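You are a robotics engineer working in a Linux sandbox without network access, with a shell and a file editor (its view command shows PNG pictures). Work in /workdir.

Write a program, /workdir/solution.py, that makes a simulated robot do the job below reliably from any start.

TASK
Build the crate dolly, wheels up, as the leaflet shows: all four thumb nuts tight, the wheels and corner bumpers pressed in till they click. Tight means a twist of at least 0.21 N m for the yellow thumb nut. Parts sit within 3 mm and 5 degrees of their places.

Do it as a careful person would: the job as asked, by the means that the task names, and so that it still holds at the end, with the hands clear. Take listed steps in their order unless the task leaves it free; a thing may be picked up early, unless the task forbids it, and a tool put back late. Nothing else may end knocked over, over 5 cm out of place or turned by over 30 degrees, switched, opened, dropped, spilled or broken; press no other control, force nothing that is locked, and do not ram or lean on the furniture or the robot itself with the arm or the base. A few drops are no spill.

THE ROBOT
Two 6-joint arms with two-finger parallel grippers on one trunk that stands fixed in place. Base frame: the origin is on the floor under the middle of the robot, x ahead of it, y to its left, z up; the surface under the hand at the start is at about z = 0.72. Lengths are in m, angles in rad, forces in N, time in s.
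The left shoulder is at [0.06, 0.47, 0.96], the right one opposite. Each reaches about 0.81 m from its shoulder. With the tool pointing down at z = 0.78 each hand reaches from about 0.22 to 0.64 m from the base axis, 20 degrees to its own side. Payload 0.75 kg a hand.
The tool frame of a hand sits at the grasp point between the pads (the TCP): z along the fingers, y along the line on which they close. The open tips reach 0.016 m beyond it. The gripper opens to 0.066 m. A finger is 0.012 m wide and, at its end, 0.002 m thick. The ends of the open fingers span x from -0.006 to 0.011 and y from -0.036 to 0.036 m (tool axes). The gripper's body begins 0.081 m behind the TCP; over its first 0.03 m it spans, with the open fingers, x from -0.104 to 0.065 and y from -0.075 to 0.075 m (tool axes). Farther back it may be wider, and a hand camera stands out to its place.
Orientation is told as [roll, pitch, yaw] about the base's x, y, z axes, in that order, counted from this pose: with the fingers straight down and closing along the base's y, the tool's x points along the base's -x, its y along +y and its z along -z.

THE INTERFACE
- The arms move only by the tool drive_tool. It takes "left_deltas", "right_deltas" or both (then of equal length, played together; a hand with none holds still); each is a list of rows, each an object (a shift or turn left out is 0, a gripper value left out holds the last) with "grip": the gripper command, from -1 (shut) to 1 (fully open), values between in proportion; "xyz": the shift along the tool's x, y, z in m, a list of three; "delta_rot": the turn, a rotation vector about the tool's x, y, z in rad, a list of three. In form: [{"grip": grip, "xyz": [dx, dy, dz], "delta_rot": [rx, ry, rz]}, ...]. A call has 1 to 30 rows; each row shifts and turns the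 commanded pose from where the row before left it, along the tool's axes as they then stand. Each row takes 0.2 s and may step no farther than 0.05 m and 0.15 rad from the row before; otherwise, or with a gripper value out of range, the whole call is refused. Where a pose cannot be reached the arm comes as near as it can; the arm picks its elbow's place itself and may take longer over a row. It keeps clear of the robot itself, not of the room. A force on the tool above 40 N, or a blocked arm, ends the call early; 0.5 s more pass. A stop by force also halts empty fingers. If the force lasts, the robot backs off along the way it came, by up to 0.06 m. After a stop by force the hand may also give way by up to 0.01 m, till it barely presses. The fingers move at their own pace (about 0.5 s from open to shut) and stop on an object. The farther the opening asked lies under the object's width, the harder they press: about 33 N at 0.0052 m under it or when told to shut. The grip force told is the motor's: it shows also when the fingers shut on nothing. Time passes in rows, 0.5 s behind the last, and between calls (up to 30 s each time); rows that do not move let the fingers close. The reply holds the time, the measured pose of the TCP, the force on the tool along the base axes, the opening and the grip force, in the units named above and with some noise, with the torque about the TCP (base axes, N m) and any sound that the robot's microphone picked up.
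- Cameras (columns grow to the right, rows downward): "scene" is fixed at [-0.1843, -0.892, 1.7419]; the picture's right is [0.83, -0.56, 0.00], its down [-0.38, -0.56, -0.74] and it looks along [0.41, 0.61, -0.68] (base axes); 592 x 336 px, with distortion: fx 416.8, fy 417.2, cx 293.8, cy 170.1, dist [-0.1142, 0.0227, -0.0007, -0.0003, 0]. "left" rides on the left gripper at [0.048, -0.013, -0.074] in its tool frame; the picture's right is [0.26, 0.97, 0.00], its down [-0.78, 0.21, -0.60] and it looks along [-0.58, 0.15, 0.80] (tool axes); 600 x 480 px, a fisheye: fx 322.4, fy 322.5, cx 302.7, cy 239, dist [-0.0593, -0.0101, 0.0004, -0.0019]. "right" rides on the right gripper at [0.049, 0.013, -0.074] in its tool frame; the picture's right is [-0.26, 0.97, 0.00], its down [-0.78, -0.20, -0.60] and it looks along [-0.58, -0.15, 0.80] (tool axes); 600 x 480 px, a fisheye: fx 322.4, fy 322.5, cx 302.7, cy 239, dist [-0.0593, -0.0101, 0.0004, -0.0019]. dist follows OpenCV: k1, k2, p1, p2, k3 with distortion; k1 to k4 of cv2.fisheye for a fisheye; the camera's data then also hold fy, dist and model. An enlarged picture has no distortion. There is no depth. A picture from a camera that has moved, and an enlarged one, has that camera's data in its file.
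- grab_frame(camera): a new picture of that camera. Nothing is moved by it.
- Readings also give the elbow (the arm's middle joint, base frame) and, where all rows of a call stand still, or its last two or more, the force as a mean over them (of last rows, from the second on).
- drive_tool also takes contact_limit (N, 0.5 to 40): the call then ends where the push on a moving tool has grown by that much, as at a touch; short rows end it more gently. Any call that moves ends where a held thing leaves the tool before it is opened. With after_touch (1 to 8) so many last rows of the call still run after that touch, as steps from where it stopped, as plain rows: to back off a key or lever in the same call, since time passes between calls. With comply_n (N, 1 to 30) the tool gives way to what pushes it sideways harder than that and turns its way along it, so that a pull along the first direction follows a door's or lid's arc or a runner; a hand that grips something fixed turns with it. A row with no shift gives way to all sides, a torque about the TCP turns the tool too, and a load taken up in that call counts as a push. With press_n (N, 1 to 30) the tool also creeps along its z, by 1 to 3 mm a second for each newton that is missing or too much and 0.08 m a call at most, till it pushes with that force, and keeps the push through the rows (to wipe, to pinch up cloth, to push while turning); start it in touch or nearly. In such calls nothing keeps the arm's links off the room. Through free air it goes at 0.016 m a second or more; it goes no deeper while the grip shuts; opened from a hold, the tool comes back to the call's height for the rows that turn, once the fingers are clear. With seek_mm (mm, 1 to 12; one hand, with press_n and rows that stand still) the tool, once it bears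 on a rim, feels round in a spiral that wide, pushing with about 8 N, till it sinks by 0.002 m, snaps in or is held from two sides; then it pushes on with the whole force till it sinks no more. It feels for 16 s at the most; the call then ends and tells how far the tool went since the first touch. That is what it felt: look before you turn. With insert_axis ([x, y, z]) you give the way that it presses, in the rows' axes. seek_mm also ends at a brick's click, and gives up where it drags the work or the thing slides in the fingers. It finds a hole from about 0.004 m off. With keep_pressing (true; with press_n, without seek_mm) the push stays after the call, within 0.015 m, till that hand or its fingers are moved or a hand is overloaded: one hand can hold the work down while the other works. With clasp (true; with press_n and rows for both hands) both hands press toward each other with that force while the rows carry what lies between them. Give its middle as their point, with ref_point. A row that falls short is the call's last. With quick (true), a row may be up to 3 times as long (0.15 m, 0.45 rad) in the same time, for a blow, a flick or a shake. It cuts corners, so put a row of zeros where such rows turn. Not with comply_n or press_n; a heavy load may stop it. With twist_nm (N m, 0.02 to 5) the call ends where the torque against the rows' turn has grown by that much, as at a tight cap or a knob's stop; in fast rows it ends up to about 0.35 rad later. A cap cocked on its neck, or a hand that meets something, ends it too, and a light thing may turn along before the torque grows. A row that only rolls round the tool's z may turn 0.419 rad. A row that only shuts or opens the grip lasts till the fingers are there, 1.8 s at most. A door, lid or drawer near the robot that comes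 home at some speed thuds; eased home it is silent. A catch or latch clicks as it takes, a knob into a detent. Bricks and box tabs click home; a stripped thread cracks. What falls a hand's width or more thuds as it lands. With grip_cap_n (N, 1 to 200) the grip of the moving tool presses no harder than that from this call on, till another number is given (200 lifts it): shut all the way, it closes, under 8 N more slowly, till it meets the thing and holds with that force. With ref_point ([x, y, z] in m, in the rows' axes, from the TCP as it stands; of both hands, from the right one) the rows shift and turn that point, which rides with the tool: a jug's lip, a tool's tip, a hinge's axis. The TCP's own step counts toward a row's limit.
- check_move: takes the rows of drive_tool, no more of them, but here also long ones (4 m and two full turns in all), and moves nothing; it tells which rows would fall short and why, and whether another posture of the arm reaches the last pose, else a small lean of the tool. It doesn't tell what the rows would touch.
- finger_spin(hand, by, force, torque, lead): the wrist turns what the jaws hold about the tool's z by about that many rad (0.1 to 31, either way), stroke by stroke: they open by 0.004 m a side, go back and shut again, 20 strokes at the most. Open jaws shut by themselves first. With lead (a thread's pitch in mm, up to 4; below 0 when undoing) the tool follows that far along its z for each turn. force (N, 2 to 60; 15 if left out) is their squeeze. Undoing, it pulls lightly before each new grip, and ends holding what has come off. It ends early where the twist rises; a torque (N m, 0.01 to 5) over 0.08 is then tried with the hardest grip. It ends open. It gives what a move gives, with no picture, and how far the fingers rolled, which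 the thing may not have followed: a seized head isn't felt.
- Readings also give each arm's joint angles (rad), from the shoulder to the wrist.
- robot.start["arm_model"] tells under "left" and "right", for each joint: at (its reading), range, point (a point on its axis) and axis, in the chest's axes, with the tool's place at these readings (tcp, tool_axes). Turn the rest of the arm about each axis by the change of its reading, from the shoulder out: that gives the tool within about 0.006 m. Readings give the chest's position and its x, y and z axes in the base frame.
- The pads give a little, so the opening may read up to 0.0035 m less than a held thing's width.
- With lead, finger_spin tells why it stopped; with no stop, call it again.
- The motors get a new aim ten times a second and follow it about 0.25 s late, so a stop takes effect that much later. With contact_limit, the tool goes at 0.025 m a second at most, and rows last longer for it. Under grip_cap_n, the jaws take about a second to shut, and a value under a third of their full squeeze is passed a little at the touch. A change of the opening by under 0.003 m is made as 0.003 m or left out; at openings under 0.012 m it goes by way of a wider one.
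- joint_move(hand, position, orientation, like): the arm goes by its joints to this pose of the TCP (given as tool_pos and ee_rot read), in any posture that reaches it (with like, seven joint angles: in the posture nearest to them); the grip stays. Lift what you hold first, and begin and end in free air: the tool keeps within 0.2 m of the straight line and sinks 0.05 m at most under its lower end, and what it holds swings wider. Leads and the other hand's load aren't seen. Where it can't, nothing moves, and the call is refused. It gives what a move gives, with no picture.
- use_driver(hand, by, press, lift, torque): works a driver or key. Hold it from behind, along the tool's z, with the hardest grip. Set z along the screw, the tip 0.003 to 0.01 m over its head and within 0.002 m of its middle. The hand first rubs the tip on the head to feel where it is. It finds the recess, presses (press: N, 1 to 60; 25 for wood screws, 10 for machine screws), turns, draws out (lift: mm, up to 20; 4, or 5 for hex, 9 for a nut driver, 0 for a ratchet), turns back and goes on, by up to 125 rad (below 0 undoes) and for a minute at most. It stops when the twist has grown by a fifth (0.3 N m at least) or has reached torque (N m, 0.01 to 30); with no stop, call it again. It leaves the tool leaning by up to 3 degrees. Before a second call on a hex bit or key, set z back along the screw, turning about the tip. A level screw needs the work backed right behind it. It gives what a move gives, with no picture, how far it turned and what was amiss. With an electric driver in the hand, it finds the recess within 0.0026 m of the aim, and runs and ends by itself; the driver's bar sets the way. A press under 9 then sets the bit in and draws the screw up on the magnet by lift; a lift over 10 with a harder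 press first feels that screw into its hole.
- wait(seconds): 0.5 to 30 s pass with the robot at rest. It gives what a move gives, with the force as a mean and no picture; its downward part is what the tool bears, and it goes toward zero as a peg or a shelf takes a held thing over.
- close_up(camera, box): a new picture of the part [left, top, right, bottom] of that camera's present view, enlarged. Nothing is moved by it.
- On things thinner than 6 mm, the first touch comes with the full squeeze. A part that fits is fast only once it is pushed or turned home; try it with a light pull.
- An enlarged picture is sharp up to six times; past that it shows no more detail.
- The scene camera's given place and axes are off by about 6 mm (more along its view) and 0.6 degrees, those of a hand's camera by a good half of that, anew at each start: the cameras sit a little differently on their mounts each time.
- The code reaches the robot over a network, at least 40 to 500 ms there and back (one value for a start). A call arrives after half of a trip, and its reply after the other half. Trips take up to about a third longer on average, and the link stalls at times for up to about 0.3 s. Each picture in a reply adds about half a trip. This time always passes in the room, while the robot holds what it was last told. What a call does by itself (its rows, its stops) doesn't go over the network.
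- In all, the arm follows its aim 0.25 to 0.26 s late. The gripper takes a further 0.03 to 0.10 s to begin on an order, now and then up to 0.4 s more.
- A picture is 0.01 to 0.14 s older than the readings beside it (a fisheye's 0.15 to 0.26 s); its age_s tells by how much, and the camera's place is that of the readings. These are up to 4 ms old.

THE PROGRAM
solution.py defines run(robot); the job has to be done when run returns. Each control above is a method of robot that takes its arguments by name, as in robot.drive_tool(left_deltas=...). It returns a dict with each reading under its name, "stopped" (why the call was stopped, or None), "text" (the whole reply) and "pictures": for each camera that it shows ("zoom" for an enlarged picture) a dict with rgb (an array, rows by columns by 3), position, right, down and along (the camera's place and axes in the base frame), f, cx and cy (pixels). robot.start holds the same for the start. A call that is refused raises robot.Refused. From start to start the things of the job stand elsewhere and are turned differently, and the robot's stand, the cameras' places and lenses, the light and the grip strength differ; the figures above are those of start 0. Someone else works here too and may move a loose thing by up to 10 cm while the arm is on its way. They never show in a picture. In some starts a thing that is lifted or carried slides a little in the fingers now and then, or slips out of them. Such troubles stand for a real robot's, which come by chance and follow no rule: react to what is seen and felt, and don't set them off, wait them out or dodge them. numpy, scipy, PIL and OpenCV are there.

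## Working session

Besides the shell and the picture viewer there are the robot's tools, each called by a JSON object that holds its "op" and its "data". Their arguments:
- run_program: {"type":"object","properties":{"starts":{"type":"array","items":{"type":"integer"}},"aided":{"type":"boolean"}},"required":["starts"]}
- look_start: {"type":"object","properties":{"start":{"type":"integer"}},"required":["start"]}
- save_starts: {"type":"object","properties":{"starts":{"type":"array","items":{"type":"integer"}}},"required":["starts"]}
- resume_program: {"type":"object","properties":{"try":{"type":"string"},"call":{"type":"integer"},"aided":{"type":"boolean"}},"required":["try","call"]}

Start 0 reads:
time: 0.0
left_tool_pos: [0.3433, 0.0782, 0.9929]
left_ee_rot: [0.012, 0.009, -0.003]
left_contact_force: [-0.4, -0.7, 0.7]
left_torque: [0.01, -0.01, -0.03]
left_width: 0.0659
left_finger_force: 0.0
left_joint angles: [0.944, 0.461, 0.0, 1.143, 0.002, 1.553, 0.941]
left_elbow: [0.1689, 0.319, 1.2022]
right_tool_pos: [0.3915, -0.33, 0.9671]
right_ee_rot: [-0.003, 0.012, 0.002]
right_contact_force: [-0.4, -0.2, 0.3]
right_torque: [-0.01, 0.02, -0.02]
right_width: 0.0659
right_finger_force: 0.0
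right_joint angles: [0.398, 0.056, 0.0, 1.817, 0.002, 1.281, 0.394]
right_elbow: [0.1301, -0.44, 1.256]
chest position: [-0.0001, 0.0, 0.9598]
chest axes: [[1.0, 0.0, 0.0], [0.0, 1.0, 0.0], [0.0, 0.0, 1.0]]
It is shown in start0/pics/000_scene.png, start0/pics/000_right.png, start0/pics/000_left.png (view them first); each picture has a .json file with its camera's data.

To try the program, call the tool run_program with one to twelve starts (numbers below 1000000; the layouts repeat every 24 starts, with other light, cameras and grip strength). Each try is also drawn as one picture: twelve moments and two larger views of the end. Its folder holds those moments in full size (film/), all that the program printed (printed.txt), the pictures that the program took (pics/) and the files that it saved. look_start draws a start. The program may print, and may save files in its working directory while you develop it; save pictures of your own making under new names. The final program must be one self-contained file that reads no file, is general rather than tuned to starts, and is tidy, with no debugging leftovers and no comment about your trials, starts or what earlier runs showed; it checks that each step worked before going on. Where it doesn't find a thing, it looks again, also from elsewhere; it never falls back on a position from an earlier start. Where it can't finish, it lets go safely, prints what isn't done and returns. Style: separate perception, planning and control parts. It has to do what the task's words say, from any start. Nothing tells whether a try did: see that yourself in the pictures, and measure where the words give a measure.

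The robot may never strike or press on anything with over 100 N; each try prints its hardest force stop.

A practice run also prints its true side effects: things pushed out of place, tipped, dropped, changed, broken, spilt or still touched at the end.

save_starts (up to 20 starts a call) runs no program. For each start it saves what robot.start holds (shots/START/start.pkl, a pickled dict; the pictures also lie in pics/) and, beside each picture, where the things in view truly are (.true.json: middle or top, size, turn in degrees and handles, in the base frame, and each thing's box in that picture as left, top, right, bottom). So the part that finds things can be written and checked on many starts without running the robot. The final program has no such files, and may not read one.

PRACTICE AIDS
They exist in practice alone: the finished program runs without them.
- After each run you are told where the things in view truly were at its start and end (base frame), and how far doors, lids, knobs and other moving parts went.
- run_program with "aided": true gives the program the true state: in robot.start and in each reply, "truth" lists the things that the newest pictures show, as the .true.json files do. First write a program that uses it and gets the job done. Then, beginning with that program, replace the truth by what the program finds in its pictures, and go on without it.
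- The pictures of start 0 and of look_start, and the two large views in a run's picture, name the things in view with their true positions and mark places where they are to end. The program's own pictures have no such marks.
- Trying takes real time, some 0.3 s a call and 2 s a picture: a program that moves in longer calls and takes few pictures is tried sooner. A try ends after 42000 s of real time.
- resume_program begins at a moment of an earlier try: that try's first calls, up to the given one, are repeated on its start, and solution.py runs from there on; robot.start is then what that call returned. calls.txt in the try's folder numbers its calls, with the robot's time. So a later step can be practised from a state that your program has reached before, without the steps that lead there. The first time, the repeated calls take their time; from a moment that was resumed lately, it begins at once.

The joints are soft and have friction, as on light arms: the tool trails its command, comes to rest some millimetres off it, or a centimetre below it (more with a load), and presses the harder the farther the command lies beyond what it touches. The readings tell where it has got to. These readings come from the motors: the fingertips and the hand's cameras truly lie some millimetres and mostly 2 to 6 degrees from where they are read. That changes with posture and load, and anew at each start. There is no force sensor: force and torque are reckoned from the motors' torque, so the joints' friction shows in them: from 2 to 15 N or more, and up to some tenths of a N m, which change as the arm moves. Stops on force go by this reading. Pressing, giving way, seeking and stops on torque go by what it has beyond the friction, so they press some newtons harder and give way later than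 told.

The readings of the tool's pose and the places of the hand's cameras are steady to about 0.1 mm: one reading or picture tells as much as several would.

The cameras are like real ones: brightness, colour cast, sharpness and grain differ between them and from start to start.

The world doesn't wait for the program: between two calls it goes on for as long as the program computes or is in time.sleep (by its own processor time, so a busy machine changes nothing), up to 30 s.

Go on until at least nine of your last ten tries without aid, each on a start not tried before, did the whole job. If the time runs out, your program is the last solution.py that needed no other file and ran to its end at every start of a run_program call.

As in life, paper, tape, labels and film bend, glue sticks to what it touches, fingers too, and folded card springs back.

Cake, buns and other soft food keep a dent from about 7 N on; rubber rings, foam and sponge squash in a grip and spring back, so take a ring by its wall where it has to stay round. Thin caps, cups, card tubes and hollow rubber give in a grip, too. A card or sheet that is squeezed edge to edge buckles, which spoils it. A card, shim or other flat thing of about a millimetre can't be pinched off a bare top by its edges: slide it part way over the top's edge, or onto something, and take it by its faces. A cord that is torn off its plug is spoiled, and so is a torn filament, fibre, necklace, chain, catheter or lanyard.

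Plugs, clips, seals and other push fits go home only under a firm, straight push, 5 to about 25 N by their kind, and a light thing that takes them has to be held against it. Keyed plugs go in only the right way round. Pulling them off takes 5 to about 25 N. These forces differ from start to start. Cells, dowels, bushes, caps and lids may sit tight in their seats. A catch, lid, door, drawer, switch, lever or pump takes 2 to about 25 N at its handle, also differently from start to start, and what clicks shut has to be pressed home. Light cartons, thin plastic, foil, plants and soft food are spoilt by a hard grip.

```bash
cd /workdir; ls -laR . | head -50; cat start0/pics/*.json; nproc; free -g; python3 -V
```

```text
.:
total 16
drwxr-xr-x  4 agent agent 4096 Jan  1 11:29 .
drwxr-xr-x 22 root  root  4096 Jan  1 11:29 ..
drwxr-xr-x  2 agent agent 4096 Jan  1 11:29 pics
drwxr-xr-x  3 agent agent 4096 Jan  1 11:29 start0

./pics:
total 8
drwxr-xr-x 2 agent agent 4096 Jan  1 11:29 .
drwxr-xr-x 4 agent agent 4096 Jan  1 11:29 ..

./start0:
total 12
drwxr-xr-x 3 agent agent 4096 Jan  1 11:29 .
drwxr-xr-x 4 agent agent 4096 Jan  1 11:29 ..
drwxr-xr-x 2 agent agent 4096 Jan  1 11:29 pics

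./start0/pics:
total 1136
drwxr-xr-x 2 agent agent   4096 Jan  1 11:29 .
drwxr-xr-x 3 agent agent   4096 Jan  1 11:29 ..
-rw-r--r-- 1 agent agent    272 Jan  1  1970 000_left.json
-rw-r--r-- 1 agent agent 409964 Jan  1  1970 000_left.png
-rw-r--r-- 1 agent agent    278 Jan  1  1970 000_right.json
-rw-r--r-- 1 agent agent 375989 Jan  1  1970 000_right.png
-rw-r--r-- 1 agent agent    278 Jan  1  1970 000_scene.json
-rw-r--r-- 1 agent agent 350753 Jan  1  1970 000_scene.png
{"position": [0.2949, 0.0645, 1.0669], "right": [-0.253, 0.9674, 0.014], "down": [0.782, 0.196, 0.5918], "along": [0.5697, 0.1608, -0.8059], "f": 322.4, "cx": 302.7, "cy": 239.0, "fy": 322.5, "dist": [-0.0593, -0.0101, 0.0004, -0.0019], "model": "fisheye", "age_s": 0.182}{"position": [0.3432, -0.3172, 1.042], "right": [0.2534, 0.9673, -0.0068], "down": [0.7838, -0.2012, 0.5875], "along": [0.5669, -0.1542, -0.8092], "f": 322.4, "cx": 302.7, "cy": 239.0, "fy": 322.5, "dist": [-0.0593, -0.0101, 0.0004, -0.0019], "model": "fisheye", "age_s": 0.228}{"position": [-0.1843, -0.892, 1.7419], "right": [0.8278, -0.5611, 0.0], "down": [-0.3792, -0.5595, -0.737], "along": [0.4135, 0.6101, -0.6759], "f": 416.8, "cx": 293.8, "cy": 170.1, "fy": 417.2, "dist": [-0.1142, 0.0227, -0.0007, -0.0003, 0], "model": "radial", "age_s": 0.043}2
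               total        used        free      shared  buff/cache   available
Mem:               3           0           3           0           0           3
Swap:              0           0           0
Python 3.13.15
```

View /workdir/start0/pics/000_scene.png

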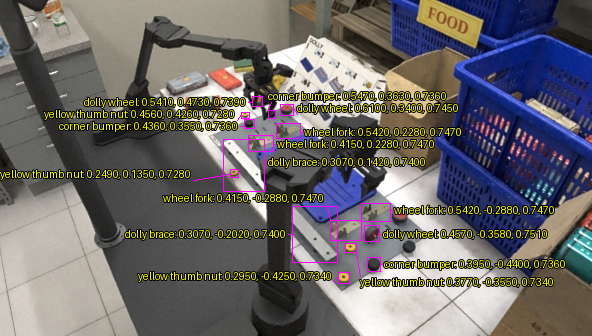

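View /workdir/start0/pics/000_right.png

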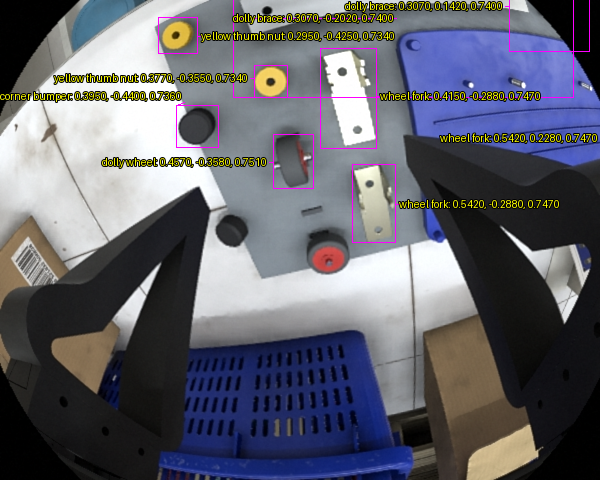

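View /workdir/start0/pics/000_left.png

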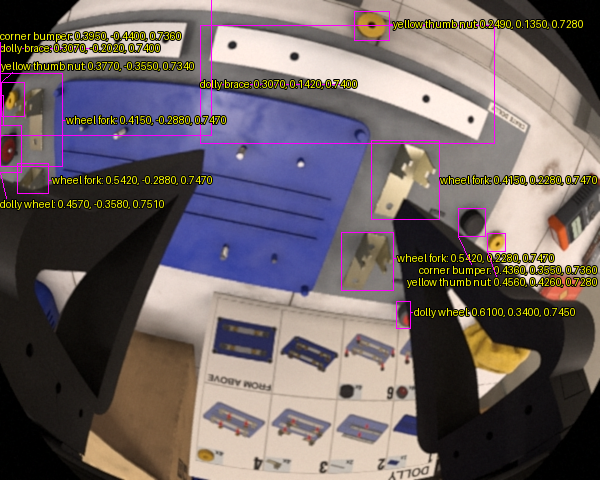

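{"op": "save_starts", "data": {"starts": [0,1,2,3,4,5,6,7,8,9,10,11]}}

```text
shots/0: start.pkl, pics/000_scene.true.json, pics/000_right.true.json, pics/000_left.true.json
shots/1: start.pkl, pics/000_scene.true.json, pics/000_right.true.json, pics/000_left.true.json
shots/2: start.pkl, pics/000_scene.true.json, pics/000_right.true.json, pics/000_left.true.json
shots/3: start.pkl, pics/000_scene.true.json, pics/000_right.true.json, pics/000_left.true.json
shots/4: start.pkl, pics/000_scene.true.json, pics/000_right.true.json, pics/000_left.true.json
shots/5: start.pkl, pics/000_scene.true.json, pics/000_right.true.json, pics/000_left.true.json
shots/6: start.pkl, pics/000_scene.true.json, pics/000_right.true.json, pics/000_left.true.json
shots/7: start.pkl, pics/000_scene.true.json, pics/000_right.true.json, pics/000_left.true.json
shots/8: start.pkl, pics/000_scene.true.json, pics/000_right.true.json, pics/000_left.true.json
shots/9: start.pkl, pics/000_scene.true.json, pics/000_right.true.json, pics/000_left.true.json
shots/10: start.pkl, pics/000_scene.true.json, pics/000_right.true.json, pics/000_left.true.json
shots/11: start.pkl, pics/000_scene.true.json, pics/000_right.true.json, pics/000_left.true.json
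```

{"op": "look_start", "data": {"start": 1}}

```text
time: 0.0
left_tool_pos: [0.3513, 0.0163, 0.9838]
left_ee_rot: [0.016, 0.012, -0.005]
left_contact_force: [-0.8, 0.5, -0.2]
left_torque: [0.02, -0.01, 0.03]
left_width: 0.066
left_finger_force: 0.1
left_joint angles: [1.0, 0.738, 0.0, 0.693, 0.002, 1.73, 0.993]
left_elbow: [0.1928, 0.2629, 1.1422]
right_tool_pos: [0.4345, -0.3387, 0.9854]
right_ee_rot: [-0.005, 0.014, 0.002]
right_contact_force: [-1.0, -0.4, 0.1]
right_torque: [-0.04, -0.02, 0.02]
right_width: 0.066
right_finger_force: 0.0
right_joint angles: [0.337, 0.159, 0.0, 1.618, 0.0, 1.379, 0.335]
right_elbow: [0.1599, -0.435, 1.247]
chest position: [-0.0001, -0.0002, 0.96]
chest axes: [[1.0, -0.0002, 0.0], [0.0002, 1.0, 0.0], [0.0, 0.0, 1.0]]
pictures: runs/002_start1/pics/000_scene.png, runs/002_start1/pics/000_right.png, runs/002_start1/pics/000_left.png
```

```bash
cd /workdir; cat shots/0/pics/000_scene.true.json; echo; python3 -c "
import pickle
d=pickle.load(open('shots/0/start.pkl','rb'))
for k,v in d.items():
    if k=='pictures':
        for c,p in v.items(): print(c,{a:(b if a!='rgb' else b.shape) for a,b in p.items()})
    else: print(k,':',v)
"; ls -R shots/0 runs; pip list 2>/dev/null
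```

```text
{"time_s": 0.0, "things": [{"name": "dolly brace", "centre": [0.307, 0.142, 0.74], "size": [0.31, 0.04, 0.008], "yaw": -90.0, "tilt": 0, "foot_top_z": [0.736, 0.744], "box": [223, 139, 264, 191]}, {"name": "dolly brace", "centre": [0.307, -0.202, 0.74], "size": [0.31, 0.04, 0.008], "yaw": -90.0, "tilt": 0, "foot_top_z": [0.736, 0.744], "box": [292, 206, 337, 262]}, {"name": "wheel fork", "centre": [0.415, 0.228, 0.747], "size": [0.033, 0.097, 0.042], "yaw": -90.0, "tilt": 0, "foot_top_z": [0.726, 0.768], "box": [248, 135, 273, 151]}, {"name": "wheel fork", "centre": [0.542, 0.228, 0.747], "size": [0.033, 0.097, 0.042], "yaw": -90.0, "tilt": 0, "foot_top_z": [0.726, 0.768], "box": [276, 123, 300, 138]}, {"name": "wheel fork", "centre": [0.415, -0.288, 0.747], "size": [0.033, 0.097, 0.042], "yaw": -90.0, "tilt": 0, "foot_top_z": [0.726, 0.768], "box": [330, 220, 361, 240]}, {"name": "wheel fork", "centre": [0.542, -0.288, 0.747], "size": [0.033, 0.097, 0.042], "yaw": -90.0, "tilt": 0, "foot_top_z": [0.726, 0.768], "box": [361, 203, 390, 221]}, {"name": "yellow thumb nut", "centre": [0.249, 0.135, 0.728], "size": [0.03, 0.03, 0.016], "yaw": 79.0, "tilt": 0, "foot_top_z": [0.72, 0.736], "box": [230, 169, 238, 177]}, {"name": "dolly wheel", "centre": [0.541, 0.473, 0.739], "size": [0.038, 0.05, 0.05], "yaw": 72.0, "tilt": 90, "foot_top_z": [0.72, 0.758], "box": [252, 96, 262, 106]}, {"name": "corner bumper", "centre": [0.436, 0.355, 0.736], "size": [0.036, 0.036, 0.021], "yaw": -78.0, "tilt": 0, "foot_top_z": [0.726, 0.747], "box": [244, 119, 254, 128]}, {"name": "yellow thumb nut", "centre": [0.456, 0.426, 0.728], "size": [0.03, 0.03, 0.016], "yaw": 94.0, "tilt": 0, "foot_top_z": [0.72, 0.736], "box": [241, 112, 249, 118]}, {"name": "dolly wheel", "centre": [0.61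, 0.34, 0.745], "size": [0.038, 0.05, 0.05], "yaw": -20.0, "tilt": 90, "foot_top_z": [0.726, 0.764], "box": [280, 104, 293, 115]}, {"name": "corner bumper", "centre": [0.547, 0.363, 0.736], "size": [0.036, 0.036, 0.021], "yaw": -90.0, "tilt": 0, "foot_top_z": [0.726, 0.747], "box": [268, 110, 275, 118]}, {"name": "yellow thumb nut", "centre": [0.377, -0.355, 0.734], "size": [0.03, 0.03, 0.016], "yaw": -90.0, "tilt": 0, "foot_top_z": [0.726, 0.742], "box": [345, 243, 356, 252]}, {"name": "dolly wheel", "centre": [0.457, -0.358, 0.751], "size": [0.038, 0.05, 0.05], "yaw": -90.0, "tilt": 0, "foot_top_z": [0.726, 0.776], "box": [364, 225, 379, 241]}, {"name": "corner bumper", "centre": [0.395, -0.44, 0.736], "size": [0.036, 0.036, 0.021], "yaw": 124.0, "tilt": 0, "foot_top_z": [0.726, 0.747], "box": [367, 257, 380, 271]}, {"name": "yellow thumb nut", "centre": [0.295, -0.425, 0.734], "size": [0.03, 0.03, 0.016], "yaw": 109.0, "tilt": 0, "foot_top_z": [0.726, 0.742], "box": [338, 272, 349, 283]}]}
stopped : None
text : time: 0.0
left_tool_pos: [0.3433, 0.0782, 0.9929]
left_ee_rot: [0.012, 0.009, -0.003]
left_contact_force: [-0.4, -0.7, 0.7]
left_torque: [0.01, -0.01, -0.03]
left_width: 0.0659
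left_finger_force: 0.0
left_joint angles: [0.944, 0.461, 0.0, 1.143, 0.002, 1.553, 0.941]
left_elbow: [0.1689, 0.319, 1.2022]
right_tool_pos: [0.3915, -0.33, 0.9671]
right_ee_rot: [-0.003, 0.012, 0.002]
right_contact_force: [-0.4, -0.2, 0.3]
right_torque: [-0.01, 0.02, -0.02]
right_width: 0.0659
right_finger_force: 0.0
right_joint angles: [0.398, 0.056, 0.0, 1.817, 0.002, 1.281, 0.394]
right_elbow: [0.1301, -0.44, 1.256]
chest position: [-0.0001, 0.0, 0.9598]
chest axes: [[1.0, 0.0, 0.0], [0.0, 1.0, 0.0], [0.0, 0.0, 1.0]]
time : 0.0
left_tool_pos : [0.3433, 0.0782, 0.9929]
left_ee_rot : [0.012, 0.009, -0.003]
left_contact_force : [-0.4, -0.7, 0.7]
left_torque : [0.01, -0.01, -0.03]
left_width : 0.0659
left_finger_force : 0.0
left_joint angles : [0.944, 0.461, 0.0, 1.143, 0.002, 1.553, 0.941]
left_elbow : [0.1689, 0.319, 1.2022]
right_tool_pos : [0.3915, -0.33, 0.9671]
right_ee_rot : [-0.003, 0.012, 0.002]
right_contact_force : [-0.4, -0.2, 0.3]
right_torque : [-0.01, 0.02, -0.02]
right_width : 0.0659
right_finger_force : 0.0
right_joint angles : [0.398, 0.056, 0.0, 1.817, 0.002, 1.281, 0.394]
right_elbow : [0.1301, -0.44, 1.256]
chest position : [-0.0001, 0.0, 0.9598]
chest axes : [[1.0, 0.0, 0.0], [0.0, 1.0, 0.0], [0.0, 0.0, 1.0]]
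scene {'position': array([-0.1843, -0.892 ,  1.7419]), 'right': array([ 0.8278, -0.5611,  0.    ]), 'down': array([-0.3792, -0.5595, -0.737 ]), 'along': array([ 0.4135,  0.6101, -0.6759]), 'f': 416.8, 'cx': 293.8, 'cy': 170.1, 'fy': 417.2, 'dist': array([-0.1142,  0.0227, -0.0007, -0.0003,  0.    ]), 'model': 'radial', 'age_s': 0.043, 'rgb': (336, 592, 3)}
right {'position': array([ 0.3432, -0.3172,  1.042 ]), 'right': array([ 0.2534,  0.9673, -0.0068]), 'down': array([ 0.7838, -0.2012,  0.5875]), 'along': array([ 0.5669, -0.1542, -0.8092]), 'f': 322.4, 'cx': 302.7, 'cy': 239.0, 'fy': 322.5, 'dist': array([-0.0593, -0.0101,  0.0004, -0.0019]), 'model': 'fisheye', 'age_s': 0.228, 'rgb': (480, 600, 3)}
left {'position': array([0.2949, 0.0645, 1.0669]), 'right': array([-0.253 ,  0.9674,  0.014 ]), 'down': array([0.782 , 0.196 , 0.5918]), 'along': array([ 0.5697,  0.1608, -0.8059]), 'f': 322.4, 'cx': 302.7, 'cy': 239.0, 'fy': 322.5, 'dist': array([-0.0593, -0.0101,  0.0004, -0.0019]), 'model': 'fisheye', 'age_s': 0.182, 'rgb': (480, 600, 3)}
arm_model : {'left': {'at': [0.9444, 0.46077, 0.0, 1.14302, 0.0014, 1.55352, 0.94038], 'range': [[-3.05433, 3.05433], [-1.81514, 1.22173], [0.0, 0.0], [0.03491, 3.10669], [-3.05433, 3.05433], [-1.8326, 2.19911], [-3.05433, 3.05433]], 'point': [[0.06, 0.47, -0.048], [0.06, 0.47, 0.0], [0.06, 0.47, 0.0], [0.1695, 0.3187, 0.2422], [0.2867, 0.1568, 0.2357], [0.3453, 0.0758, 0.2324], [0.3442, 0.0771, 0.1276]], 'axis': [[0.0, 0.0, -1.0], [0.8101, 0.5863, 0.0], [0.0, 0.0, 0.0], [0.8101, 0.5863, 0.0], [-0.586, 0.8097, 0.0329], [0.8101, 0.5863, -0.0014], [0.0102, -0.0118, 0.9999]], 'slides': [False, False, False, False, False, False, False], 'tcp': [0.3433, 0.0782, 0.0327], 'tool_axes': [[-1.0, 0.0031, 0.0095], [0.0032, 0.9999, 0.0118], [-0.0094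, 0.0118, -0.9999]]}, 'right': {'at': [0.39863, 0.05568, 0.0, 1.81759, 0.00157, 1.28194, 0.39479], 'range': [[-3.05433, 3.05433], [-1.81514, 1.22173], [0.0, 0.0], [0.03491, 3.10669], [-3.05433, 3.05433], [-1.8326, 2.19911], [-3.05433, 3.05433]], 'point': [[0.06, -0.47, -0.0481], [0.06, -0.47, 0.0], [0.06, -0.47, 0.0], [0.1302, -0.4404, 0.2962], [0.3061, -0.3663, 0.2366], [0.3941, -0.3293, 0.2069], [0.3927, -0.3297, 0.1021]], 'axis': [[0.0, 0.0, 1.0], [-0.3882, 0.9216, 0.0], [0.0, 0.0, 0.0], [-0.3882, 0.9216, 0.0], [0.8797, 0.3706, -0.2979], [-0.3878, 0.9217, 0.0016], [-0.0132, -0.0038, -0.9999]], 'slides': [False, False, False, False, False, False, False], 'tcp': [0.3915, -0.33, 0.0071], 'tool_axes': [[-0.9999, -0.0026, 0.0124], [-0.0026, 1.0, -0.0038], [-0.0124, -0.0038, -0.9999]]}}
runs:
002_start1

runs/002_start1:
pics

runs/002_start1/pics:
000_left.json
000_left.png
000_right.json
000_right.png
000_scene.json
000_scene.png

shots/0:
pics
start.pkl

shots/0/pics:
000_left.json
000_left.png
000_left.true.json
000_right.json
000_right.png
000_right.true.json
000_scene.json
000_scene.png
000_scene.true.json
```

View /workdir/runs/002_start1/pics/000_scene.png

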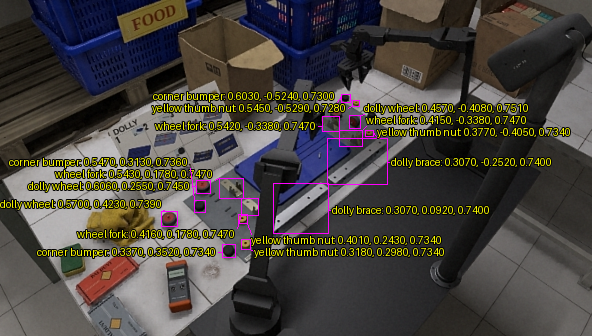

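```bash
cd /workdir; mkdir -p tmp; python3 -c "
import pickle,cv2,numpy as np
for s in range(12):
    d=pickle.load(open(f'shots/{s}/start.pkl','rb'))
    print(s,d['pictures']['scene']['position'],d['left_tool_pos'],d['right_tool_pos'])
ims=[]
for s in range(6):
    d=pickle.load(open(f'shots/{s}/start.pkl','rb'))
    ims.append(d['pictures']['scene']['rgb'][:,:,::-1])
cv2.imwrite('tmp/a.png',np.vstack([np.hstack(ims[i:i+2]) for i in (0,2,4)]))
d=pickle.load(open(f'shots/0/start.pkl','rb'))
cv2.imwrite('tmp/b.png',cv2.resize(d['pictures']['left']['rgb'][:,:,::-1],None,fx=2,fy=2,interpolation=cv2.INTER_CUBIC))
"; python3 -c "import cv2,scipy,numpy,PIL;print(cv2.__version__,scipy.__version__,numpy.__version__,PIL.__version__)"; python3 -c "import matplotlib" ; python3 -c "import torch"; python3 -c "import numba"; python3 -c "import sklearn"; which gcc g++ cc
```

```text
0 [-0.1843 -0.892   1.7419] [0.3433, 0.0782, 0.9929] [0.3915, -0.33, 0.9671]
1 [-0.302   0.7083  1.8574] [0.3513, 0.0163, 0.9838] [0.4345, -0.3387, 0.9854]
2 [-0.3063  0.6772  1.8293] [0.3473, 0.0575, 0.9722] [0.3585, -0.262, 1.0648]
3 [-0.26    0.683   1.8945] [0.3345, 0.1117, 1.0447] [0.3228, -0.1428, 1.0508]
4 [0.2731 0.8407 1.4805] [0.2697, 0.1048, 1.066] [0.3218, -0.1456, 1.0452]
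5 [0.2474 0.8587 1.4687] [0.339, 0.0961, 1.0144] [0.322, -0.1436, 1.0277]
6 [-0.222  -0.8979  1.7799] [0.2872, -0.0075, 0.9391] [0.4441, -0.3966, 1.0097]
7 [0.2958 0.7596 1.5354] [0.2743, 0.0911, 1.0574] [0.3108, -0.1677, 1.045]
8 [0.2215 0.6657 1.5517] [0.2858, 0.0369, 1.05] [0.4061, -0.2488, 0.9653]
9 [ 0.0476 -0.6994  1.5657] [0.3506, 0.03, 0.9806] [0.3584, -0.3109, 1.0242]
10 [-0.0563  0.6503  1.9777] [0.3508, 0.0277, 0.9697] [0.2318, -0.7847, 0.9735]
11 [-0.0035  0.7167  1.9574] [0.3497, 0.0422, 0.9862] [0.4568, -0.3023, 0.9802]
4.12.0 1.16.1 2.3.5 12.3.0Traceback (most recent call last):
  File "<string>", line 1, in <module>
    import matplotlib
ModuleNotFoundError: No module named 'matplotlib'
Traceback (most recent call last):
  File "<string>", line 1, in <module>
    import torch
ModuleNotFoundError: No module named 'torch'
Traceback (most recent call last):
  File "<string>", line 1, in <module>
    import numba
ModuleNotFoundError: No module named 'numba'
Traceback (most recent call last):
  File "<string>", line 1, in <module>
    import sklearn
ModuleNotFoundError: No module named 'sklearn'
which: no gcc in (/usr/local/sbin:/usr/local/bin:/usr/sbin:/usr/bin:/sbin:/bin)
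which: no g++ in (/usr/local/sbin:/usr/local/bin:/usr/sbin:/usr/bin:/sbin:/bin)
which: no cc in (/usr/local/sbin:/usr/local/bin:/usr/sbin:/usr/bin:/sbin:/bin)
```

View /workdir/tmp/a.png

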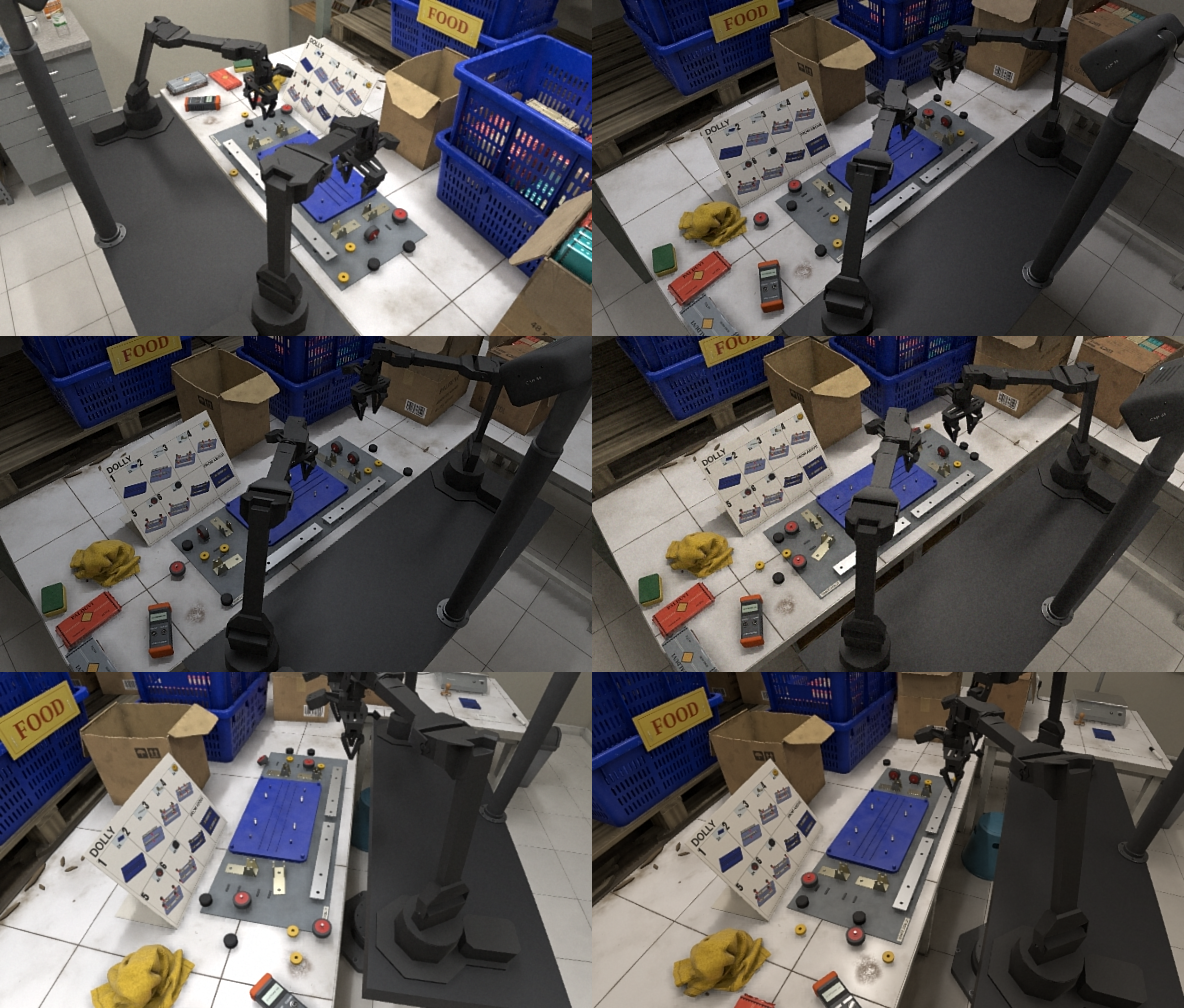

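View /workdir/tmp/b.png

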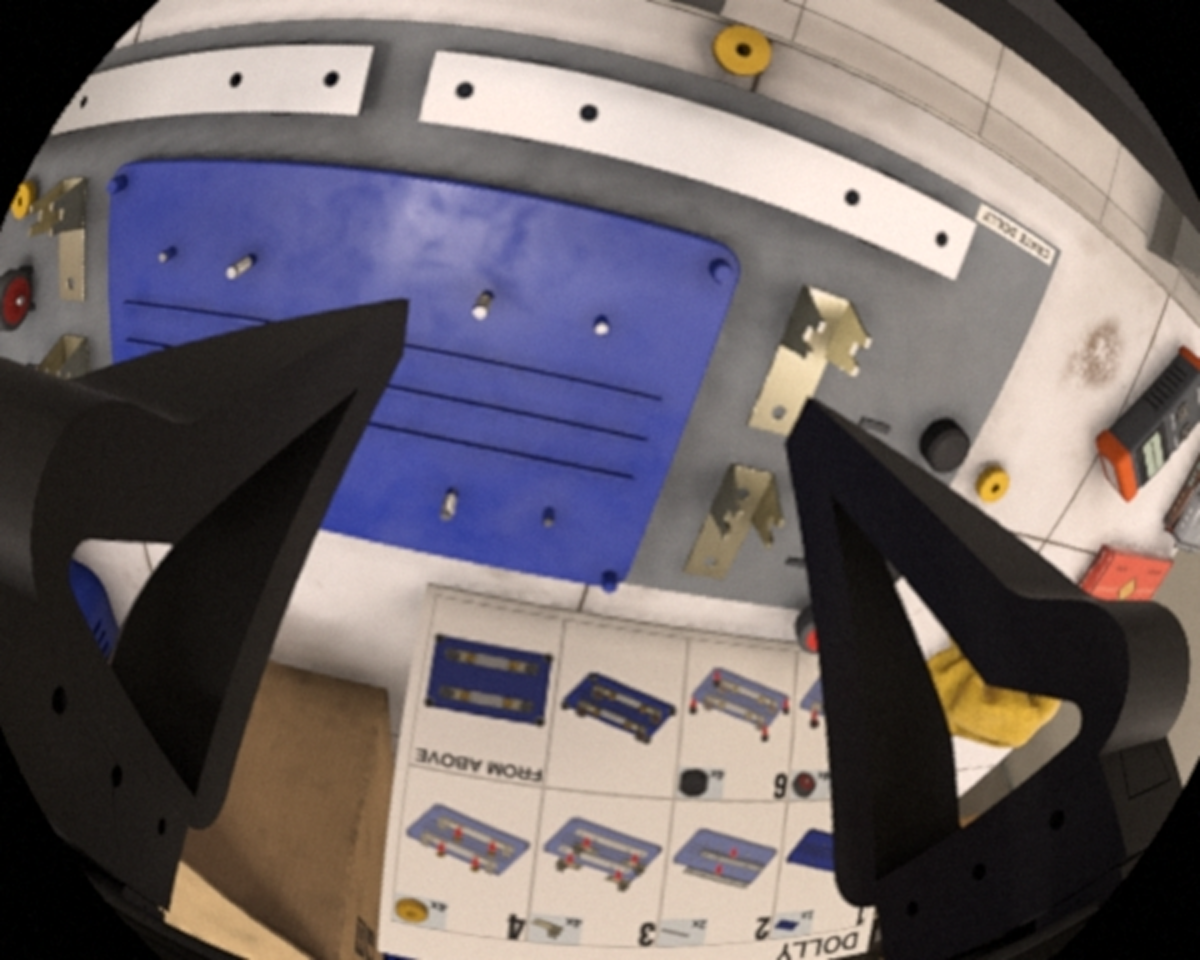

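{"op": "save_starts", "data": {"starts": [12,13,14,15,16,17,18,19,20,21,22,23]}}

```text
shots/12: start.pkl, pics/000_scene.true.json, pics/000_right.true.json, pics/000_left.true.json
shots/13: start.pkl, pics/000_scene.true.json, pics/000_right.true.json, pics/000_left.true.json
shots/14: start.pkl, pics/000_scene.true.json, pics/000_right.true.json, pics/000_left.true.json
shots/15: start.pkl, pics/000_scene.true.json, pics/000_right.true.json, pics/000_left.true.json
shots/16: start.pkl, pics/000_scene.true.json, pics/000_right.true.json, pics/000_left.true.json
shots/17: start.pkl, pics/000_scene.true.json, pics/000_right.true.json, pics/000_left.true.json
shots/18: start.pkl, pics/000_scene.true.json, pics/000_right.true.json, pics/000_left.true.json
shots/19: start.pkl, pics/000_scene.true.json, pics/000_right.true.json, pics/000_left.true.json
shots/20: start.pkl, pics/000_scene.true.json, pics/000_right.true.json, pics/000_left.true.json
shots/21: start.pkl, pics/000_scene.true.json, pics/000_right.true.json, pics/000_left.true.json
shots/22: start.pkl, pics/000_scene.true.json, pics/000_right.true.json, pics/000_left.true.json
shots/23: start.pkl, pics/000_scene.true.json, pics/000_right.true.json, pics/000_left.true.json
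```

```bash
cd /workdir; cat > solution.py <<'EOF'
import numpy as np, pickle
def run(robot):
    print(robot.start.keys())
    for t in robot.start.get("truth", []): print(t)
    r = robot.close_up(camera="left", box=[185, 285, 445, 480])
    print(r["text"])
    print({k:(v if k!='rgb' else v.shape) for k,v in r["pictures"]["zoom"].items()})
    robot.close_up(camera="left", box=[185, 370, 315, 480])
    robot.close_up(camera="left", box=[300, 370, 430, 480])
    robot.close_up(camera="left", box=[190, 295, 320, 400])
    robot.close_up(camera="left", box=[300, 295, 430, 400])
    robot.close_up(camera="left", box=[350, 130, 450, 230])
    robot.close_up(camera="left", box=[220, 100, 380, 200])
    robot.close_up(camera="right", box=[240, 40, 400, 200])
    robot.close_up(camera="right", box=[280, 150, 420, 290])
    robot.close_up(camera="right", box=[150, 10, 300, 160])
    robot.close_up(camera="scene", box=[280, 30, 390, 130])
    r=robot.wait(seconds=0.5)
    print(r.keys()); print(r["text"])
EOF
```

```text
(no output)
```

{"op": "run_program", "data": {"starts": [0], "aided": true}}

```text
start 0: the program ran to its end; ended at 4 s after 12 calls; force stops 0; side effects: none; picture: runs/004_start0/film.png
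truly, at the start (base frame, m): dolly brace middle [0.307, 0.142, 0.74], turned -90.0 degrees; dolly brace middle [0.307, -0.202, 0.74], turned -90.0 degrees; wheel fork middle [0.415, 0.228, 0.747], turned -90.0 degrees; wheel fork middle [0.542, 0.228, 0.747], turned -90.0 degrees; wheel fork middle [0.415, -0.288, 0.747], turned -90.0 degrees; wheel fork middle [0.542, -0.288, 0.747], turned -90.0 degrees; yellow thumb nut middle [0.249, 0.135, 0.728], turned 79.0 degrees; dolly wheel middle [0.541, 0.473, 0.739], turned 72.0 degrees; corner bumper middle [0.436, 0.355, 0.736], turned -78.0 degrees; yellow thumb nut middle [0.456, 0.426, 0.728], turned 94.0 degrees; dolly wheel middle [0.61, 0.34, 0.745], turned -20.0 degrees; corner bumper middle [0.547, 0.363, 0.736], turned -90.0 degrees; yellow thumb nut middle [0.377, -0.355, 0.734], turned -90.0 degrees; dolly wheel middle [0.457, -0.358, 0.751], turned -90.0 degrees; corner bumper middle [0.395, -0.44, 0.736], turned 124.0 degrees; yellow thumb nut middle [0.295, -0.425, 0.734], turned 109.0 degrees
truly, at the end (base frame, m): dolly brace middle [0.307, 0.142, 0.74], turned -90.0 degrees; dolly brace middle [0.307, -0.202, 0.74], turned -90.0 degrees; wheel fork middle [0.415, 0.228, 0.747], turned -90.0 degrees; wheel fork middle [0.542, 0.228, 0.747], turned -90.0 degrees; wheel fork middle [0.415, -0.288, 0.747], turned -90.0 degrees; wheel fork middle [0.542, -0.288, 0.747], turned -90.0 degrees; yellow thumb nut middle [0.249, 0.135, 0.728], turned 79.0 degrees; dolly wheel middle [0.541, 0.473, 0.739], turned 72.0 degrees; corner bumper middle [0.436, 0.355, 0.736], turned -78.0 degrees; yellow thumb nut middle [0.456, 0.426, 0.728], turned 94.0 degrees; dolly wheel middle [0.61, 0.34, 0.745],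 turned -20.0 degrees; corner bumper middle [0.547, 0.363, 0.736], turned -90.0 degrees; yellow thumb nut middle [0.377, -0.355, 0.734], turned -90.0 degrees; dolly wheel middle [0.457, -0.358, 0.751], turned -90.0 degrees; corner bumper middle [0.395, -0.44, 0.736], turned 124.0 degrees; yellow thumb nut middle [0.295, -0.425, 0.734], turned 109.0 degrees
ame': 'yellow thumb nut', 'centre': [0.456, 0.426, 0.728], 'size': [0.03, 0.03, 0.016], 'yaw': 94.0, 'tilt': 0, 'foot_top_z': [0.72, 0.736]}
{'name': 'dolly wheel', 'centre': [0.61, 0.34, 0.745], 'size': [0.038, 0.05, 0.05], 'yaw': -20.0, 'tilt': 90, 'foot_top_z': [0.726, 0.764]}
{'name': 'corner bumper', 'centre': [0.547, 0.363, 0.736], 'size': [0.036, 0.036, 0.021], 'yaw': -90.0, 'tilt': 0, 'foot_top_z': [0.726, 0.747]}
{'name': 'yellow thumb nut', 'centre': [0.377, -0.355, 0.734], 'size': [0.03, 0.03, 0.016], 'yaw': -90.0, 'tilt': 0, 'foot_top_z': [0.726, 0.742]}
{'name': 'dolly wheel', 'centre': [0.457, -0.358, 0.751], 'size': [0.038, 0.05, 0.05], 'yaw': -90.0, 'tilt': 0, 'foot_top_z': [0.726, 0.776]}
{'name': 'corner bumper', 'centre': [0.395, -0.44, 0.736], 'size': [0.036, 0.036, 0.021], 'yaw': 124.0, 'tilt': 0, 'foot_top_z': [0.726, 0.747]}
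{'name': 'yellow thumb nut', 'centre': [0.295, -0.425, 0.734], 'size': [0.03, 0.03, 0.016], 'yaw': 109.0, 'tilt': 0, 'foot_top_z': [0.726, 0.742]}
1.55 times; it has an f, cx and cy of its own
{'position': array([0.2949, 0.0645, 1.0669]), 'right': array([-0.253 ,  0.9674,  0.014 ]), 'down': array([0.782 , 0.196 , 0.5918]), 'along': array([ 0.5697,  0.1608, -0.8059]), 'f': 500.8, 'cx': 264.2, 'cy': -20.3, 'age_s': 0.158, 'rgb': (600, 600, 3)}
dict_keys(['stopped', 'text', 'time', 'left_tool_pos', 'left_ee_rot', 'left_contact_force', 'left_mean force', 'left_torque', 'left_width', 'left_finger_force', 'left_joint angles', 'left_elbow', 'right_tool_pos', 'right_ee_rot', 'right_contact_force', 'right_mean force', 'right_torque', 'right_width', 'right_finger_force', 'right_joint angles', 'right_elbow', 'chest position', 'chest axes', 'truth', 'pictures'])
time: 3.8
left_tool_pos: [0.3433, 0.0782, 0.9929]
left_ee_rot: [0.012, 0.01, -0.003]
left_contact_force: [-1.3, 0.3, -0.7]
left_mean force: [-0.82, 0.9, -0.6]
left_torque: [-0.07, -0.11, 0.01]
left_width: 0.0659
left_finger_force: 0.0
left_joint angles: [0.944, 0.461, 0.0, 1.143, 0.002, 1.553, 0.941]
left_elbow: [0.1701, 0.319, 1.2019]
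right_tool_pos: [0.3915, -0.3299, 0.9671]
right_ee_rot: [-0.003, 0.012, 0.002]
right_contact_force: [0.4, 0.4, -0.2]
right_mean force: [0.86, 0.33, 0.3]
right_torque: [-0.11, 0.04, -0.01]
right_width: 0.0659
right_finger_force: 0.0
right_joint angles: [0.398, 0.056, 0.0, 1.819, 0.002, 1.281, 0.394]
right_elbow: [0.1301, -0.44, 1.256]
chest position: [-0.0001, 0.0, 0.9598]
chest axes: [[1.0, 0.0, 0.0], [0.0, 1.0, 0.0], [0.0, 0.0, 1.0]]
```

```bash
cd /workdir; ls -R runs/004_start0; cat runs/004_start0/calls.txt; head -c 1500 runs/004_start0/printed.txt; python3 -c "
import cv2,glob,numpy as np
fs=sorted(glob.glob('runs/004_start0/pics/*zoom*.png'))
print(fs)
ims=[cv2.imread(f) for f in fs]
print([i.shape for i in ims])
def pad(i): 
    o=np.zeros((600,600,3),np.uint8); o[:i.shape[0],:i.shape[1]]=i[:600,:600]; return o
cv2.imwrite('tmp/a.png',np.vstack([np.hstack([pad(i)[::-1,::-1] for i in (ims[2],ims[1])]),np.hstack([pad(i)[::-1,::-1] for i in (ims[4],ims[3])])]))
cv2.imwrite('tmp/b.png',np.vstack([np.hstack([pad(i) for i in ims[5:8]]),np.hstack([pad(i) for i in ims[8:11]])]))
"
```

```text
runs/004_start0:
calls.txt
film
film.png
pics
printed.txt
solution.py

runs/004_start0/film:
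00_0s.png
01_0s.png
02_0s.png
03_0s.png
04_0s.png
05_0s.png
06_4s.png
07_4s.png
08_4s.png
09_4s.png
10_4s.png
11_4s.png

runs/004_start0/pics:
000_left.json
000_left.png
000_right.json
000_right.png
000_scene.json
000_scene.png
001_zoom.json
001_zoom.png
002_zoom.json
002_zoom.png
003_zoom.json
003_zoom.png
004_zoom.json
004_zoom.png
005_zoom.json
005_zoom.png
006_zoom.json
006_zoom.png
007_zoom.json
007_zoom.png
008_zoom.json
008_zoom.png
009_zoom.json
009_zoom.png
010_zoom.json
010_zoom.png
011_zoom.json
011_zoom.png
1 0.1 s close_up
2 0.3 s close_up
3 0.6 s close_up
4 0.8 s close_up
5 1.0 s close_up
6 1.2 s close_up
7 1.6 s close_up
8 1.8 s close_up
9 2.1 s close_up
10 2.3 s close_up
11 2.5 s close_up
12 3.8 s wait
dict_keys(['stopped', 'text', 'time', 'left_tool_pos', 'left_ee_rot', 'left_contact_force', 'left_torque', 'left_width', 'left_finger_force', 'left_joint angles', 'left_elbow', 'right_tool_pos', 'right_ee_rot', 'right_contact_force', 'right_torque', 'right_width', 'right_finger_force', 'right_joint angles', 'right_elbow', 'chest position', 'chest axes', 'truth', 'pictures', 'arm_model'])
{'name': 'dolly brace', 'centre': [0.307, 0.142, 0.74], 'size': [0.31, 0.04, 0.008], 'yaw': -90.0, 'tilt': 0, 'foot_top_z': [0.736, 0.744]}
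{'name': 'dolly brace', 'centre': [0.307, -0.202, 0.74], 'size': [0.31, 0.04, 0.008], 'yaw': -90.0, 'tilt': 0, 'foot_top_z': [0.736, 0.744]}
{'name': 'wheel fork', 'centre': [0.415, 0.228, 0.747], 'size': [0.033, 0.097, 0.042], 'yaw': -90.0, 'tilt': 0, 'foot_top_z': [0.726, 0.768]}
{'name': 'wheel fork', 'centre': [0.542, 0.228, 0.747], 'size': [0.033, 0.097, 0.042], 'yaw': -90.0, 'tilt': 0, 'foot_top_z': [0.726, 0.768]}
{'name': 'wheel fork', 'centre': [0.415, -0.288, 0.747], 'size': [0.033, 0.097, 0.042], 'yaw': -90.0, 'tilt': 0, 'foot_top_z': [0.726, 0.768]}
{'name': 'wheel fork', 'centre': [0.542, -0.288, 0.747], 'size': [0.033, 0.097, 0.042], 'yaw': -90.0, 'tilt': 0, 'foot_top_z': [0.726, 0.768]}
{'name': 'yellow thumb nut', 'centre': [0.249, 0.135, 0.728], 'size': [0.03, 0.03, 0.016], 'yaw': 79.0, 'tilt': 0, 'foot_top_z': [0.72, 0.736]}
{'name': 'dolly wheel', 'centre': [0.541, 0.473, 0.739], 'size': [0.038, 0.05, 0.05], 'yaw': 72.0, 'tilt': 90, 'fo['runs/004_start0/pics/001_zoom.png', 'runs/004_start0/pics/002_zoom.png', 'runs/004_start0/pics/003_zoom.png', 'runs/004_start0/pics/004_zoom.png', 'runs/004_start0/pics/005_zoom.png', 'runs/004_start0/pics/006_zoom.png', 'runs/004_start0/pics/007_zoom.png', 'runs/004_start0/pics/008_zoom.png', 'runs/004_start0/pics/009_zoom.png', 'runs/004_start0/pics/010_zoom.png', 'runs/004_start0/pics/011_zoom.png']
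[(600, 600, 3), (600, 600, 3), (600, 600, 3), (600, 600, 3), (600, 600, 3), (600, 600, 3), (600, 600, 3), (600, 600, 3), (600, 600, 3), (600, 600, 3), (335, 592, 3)]
```

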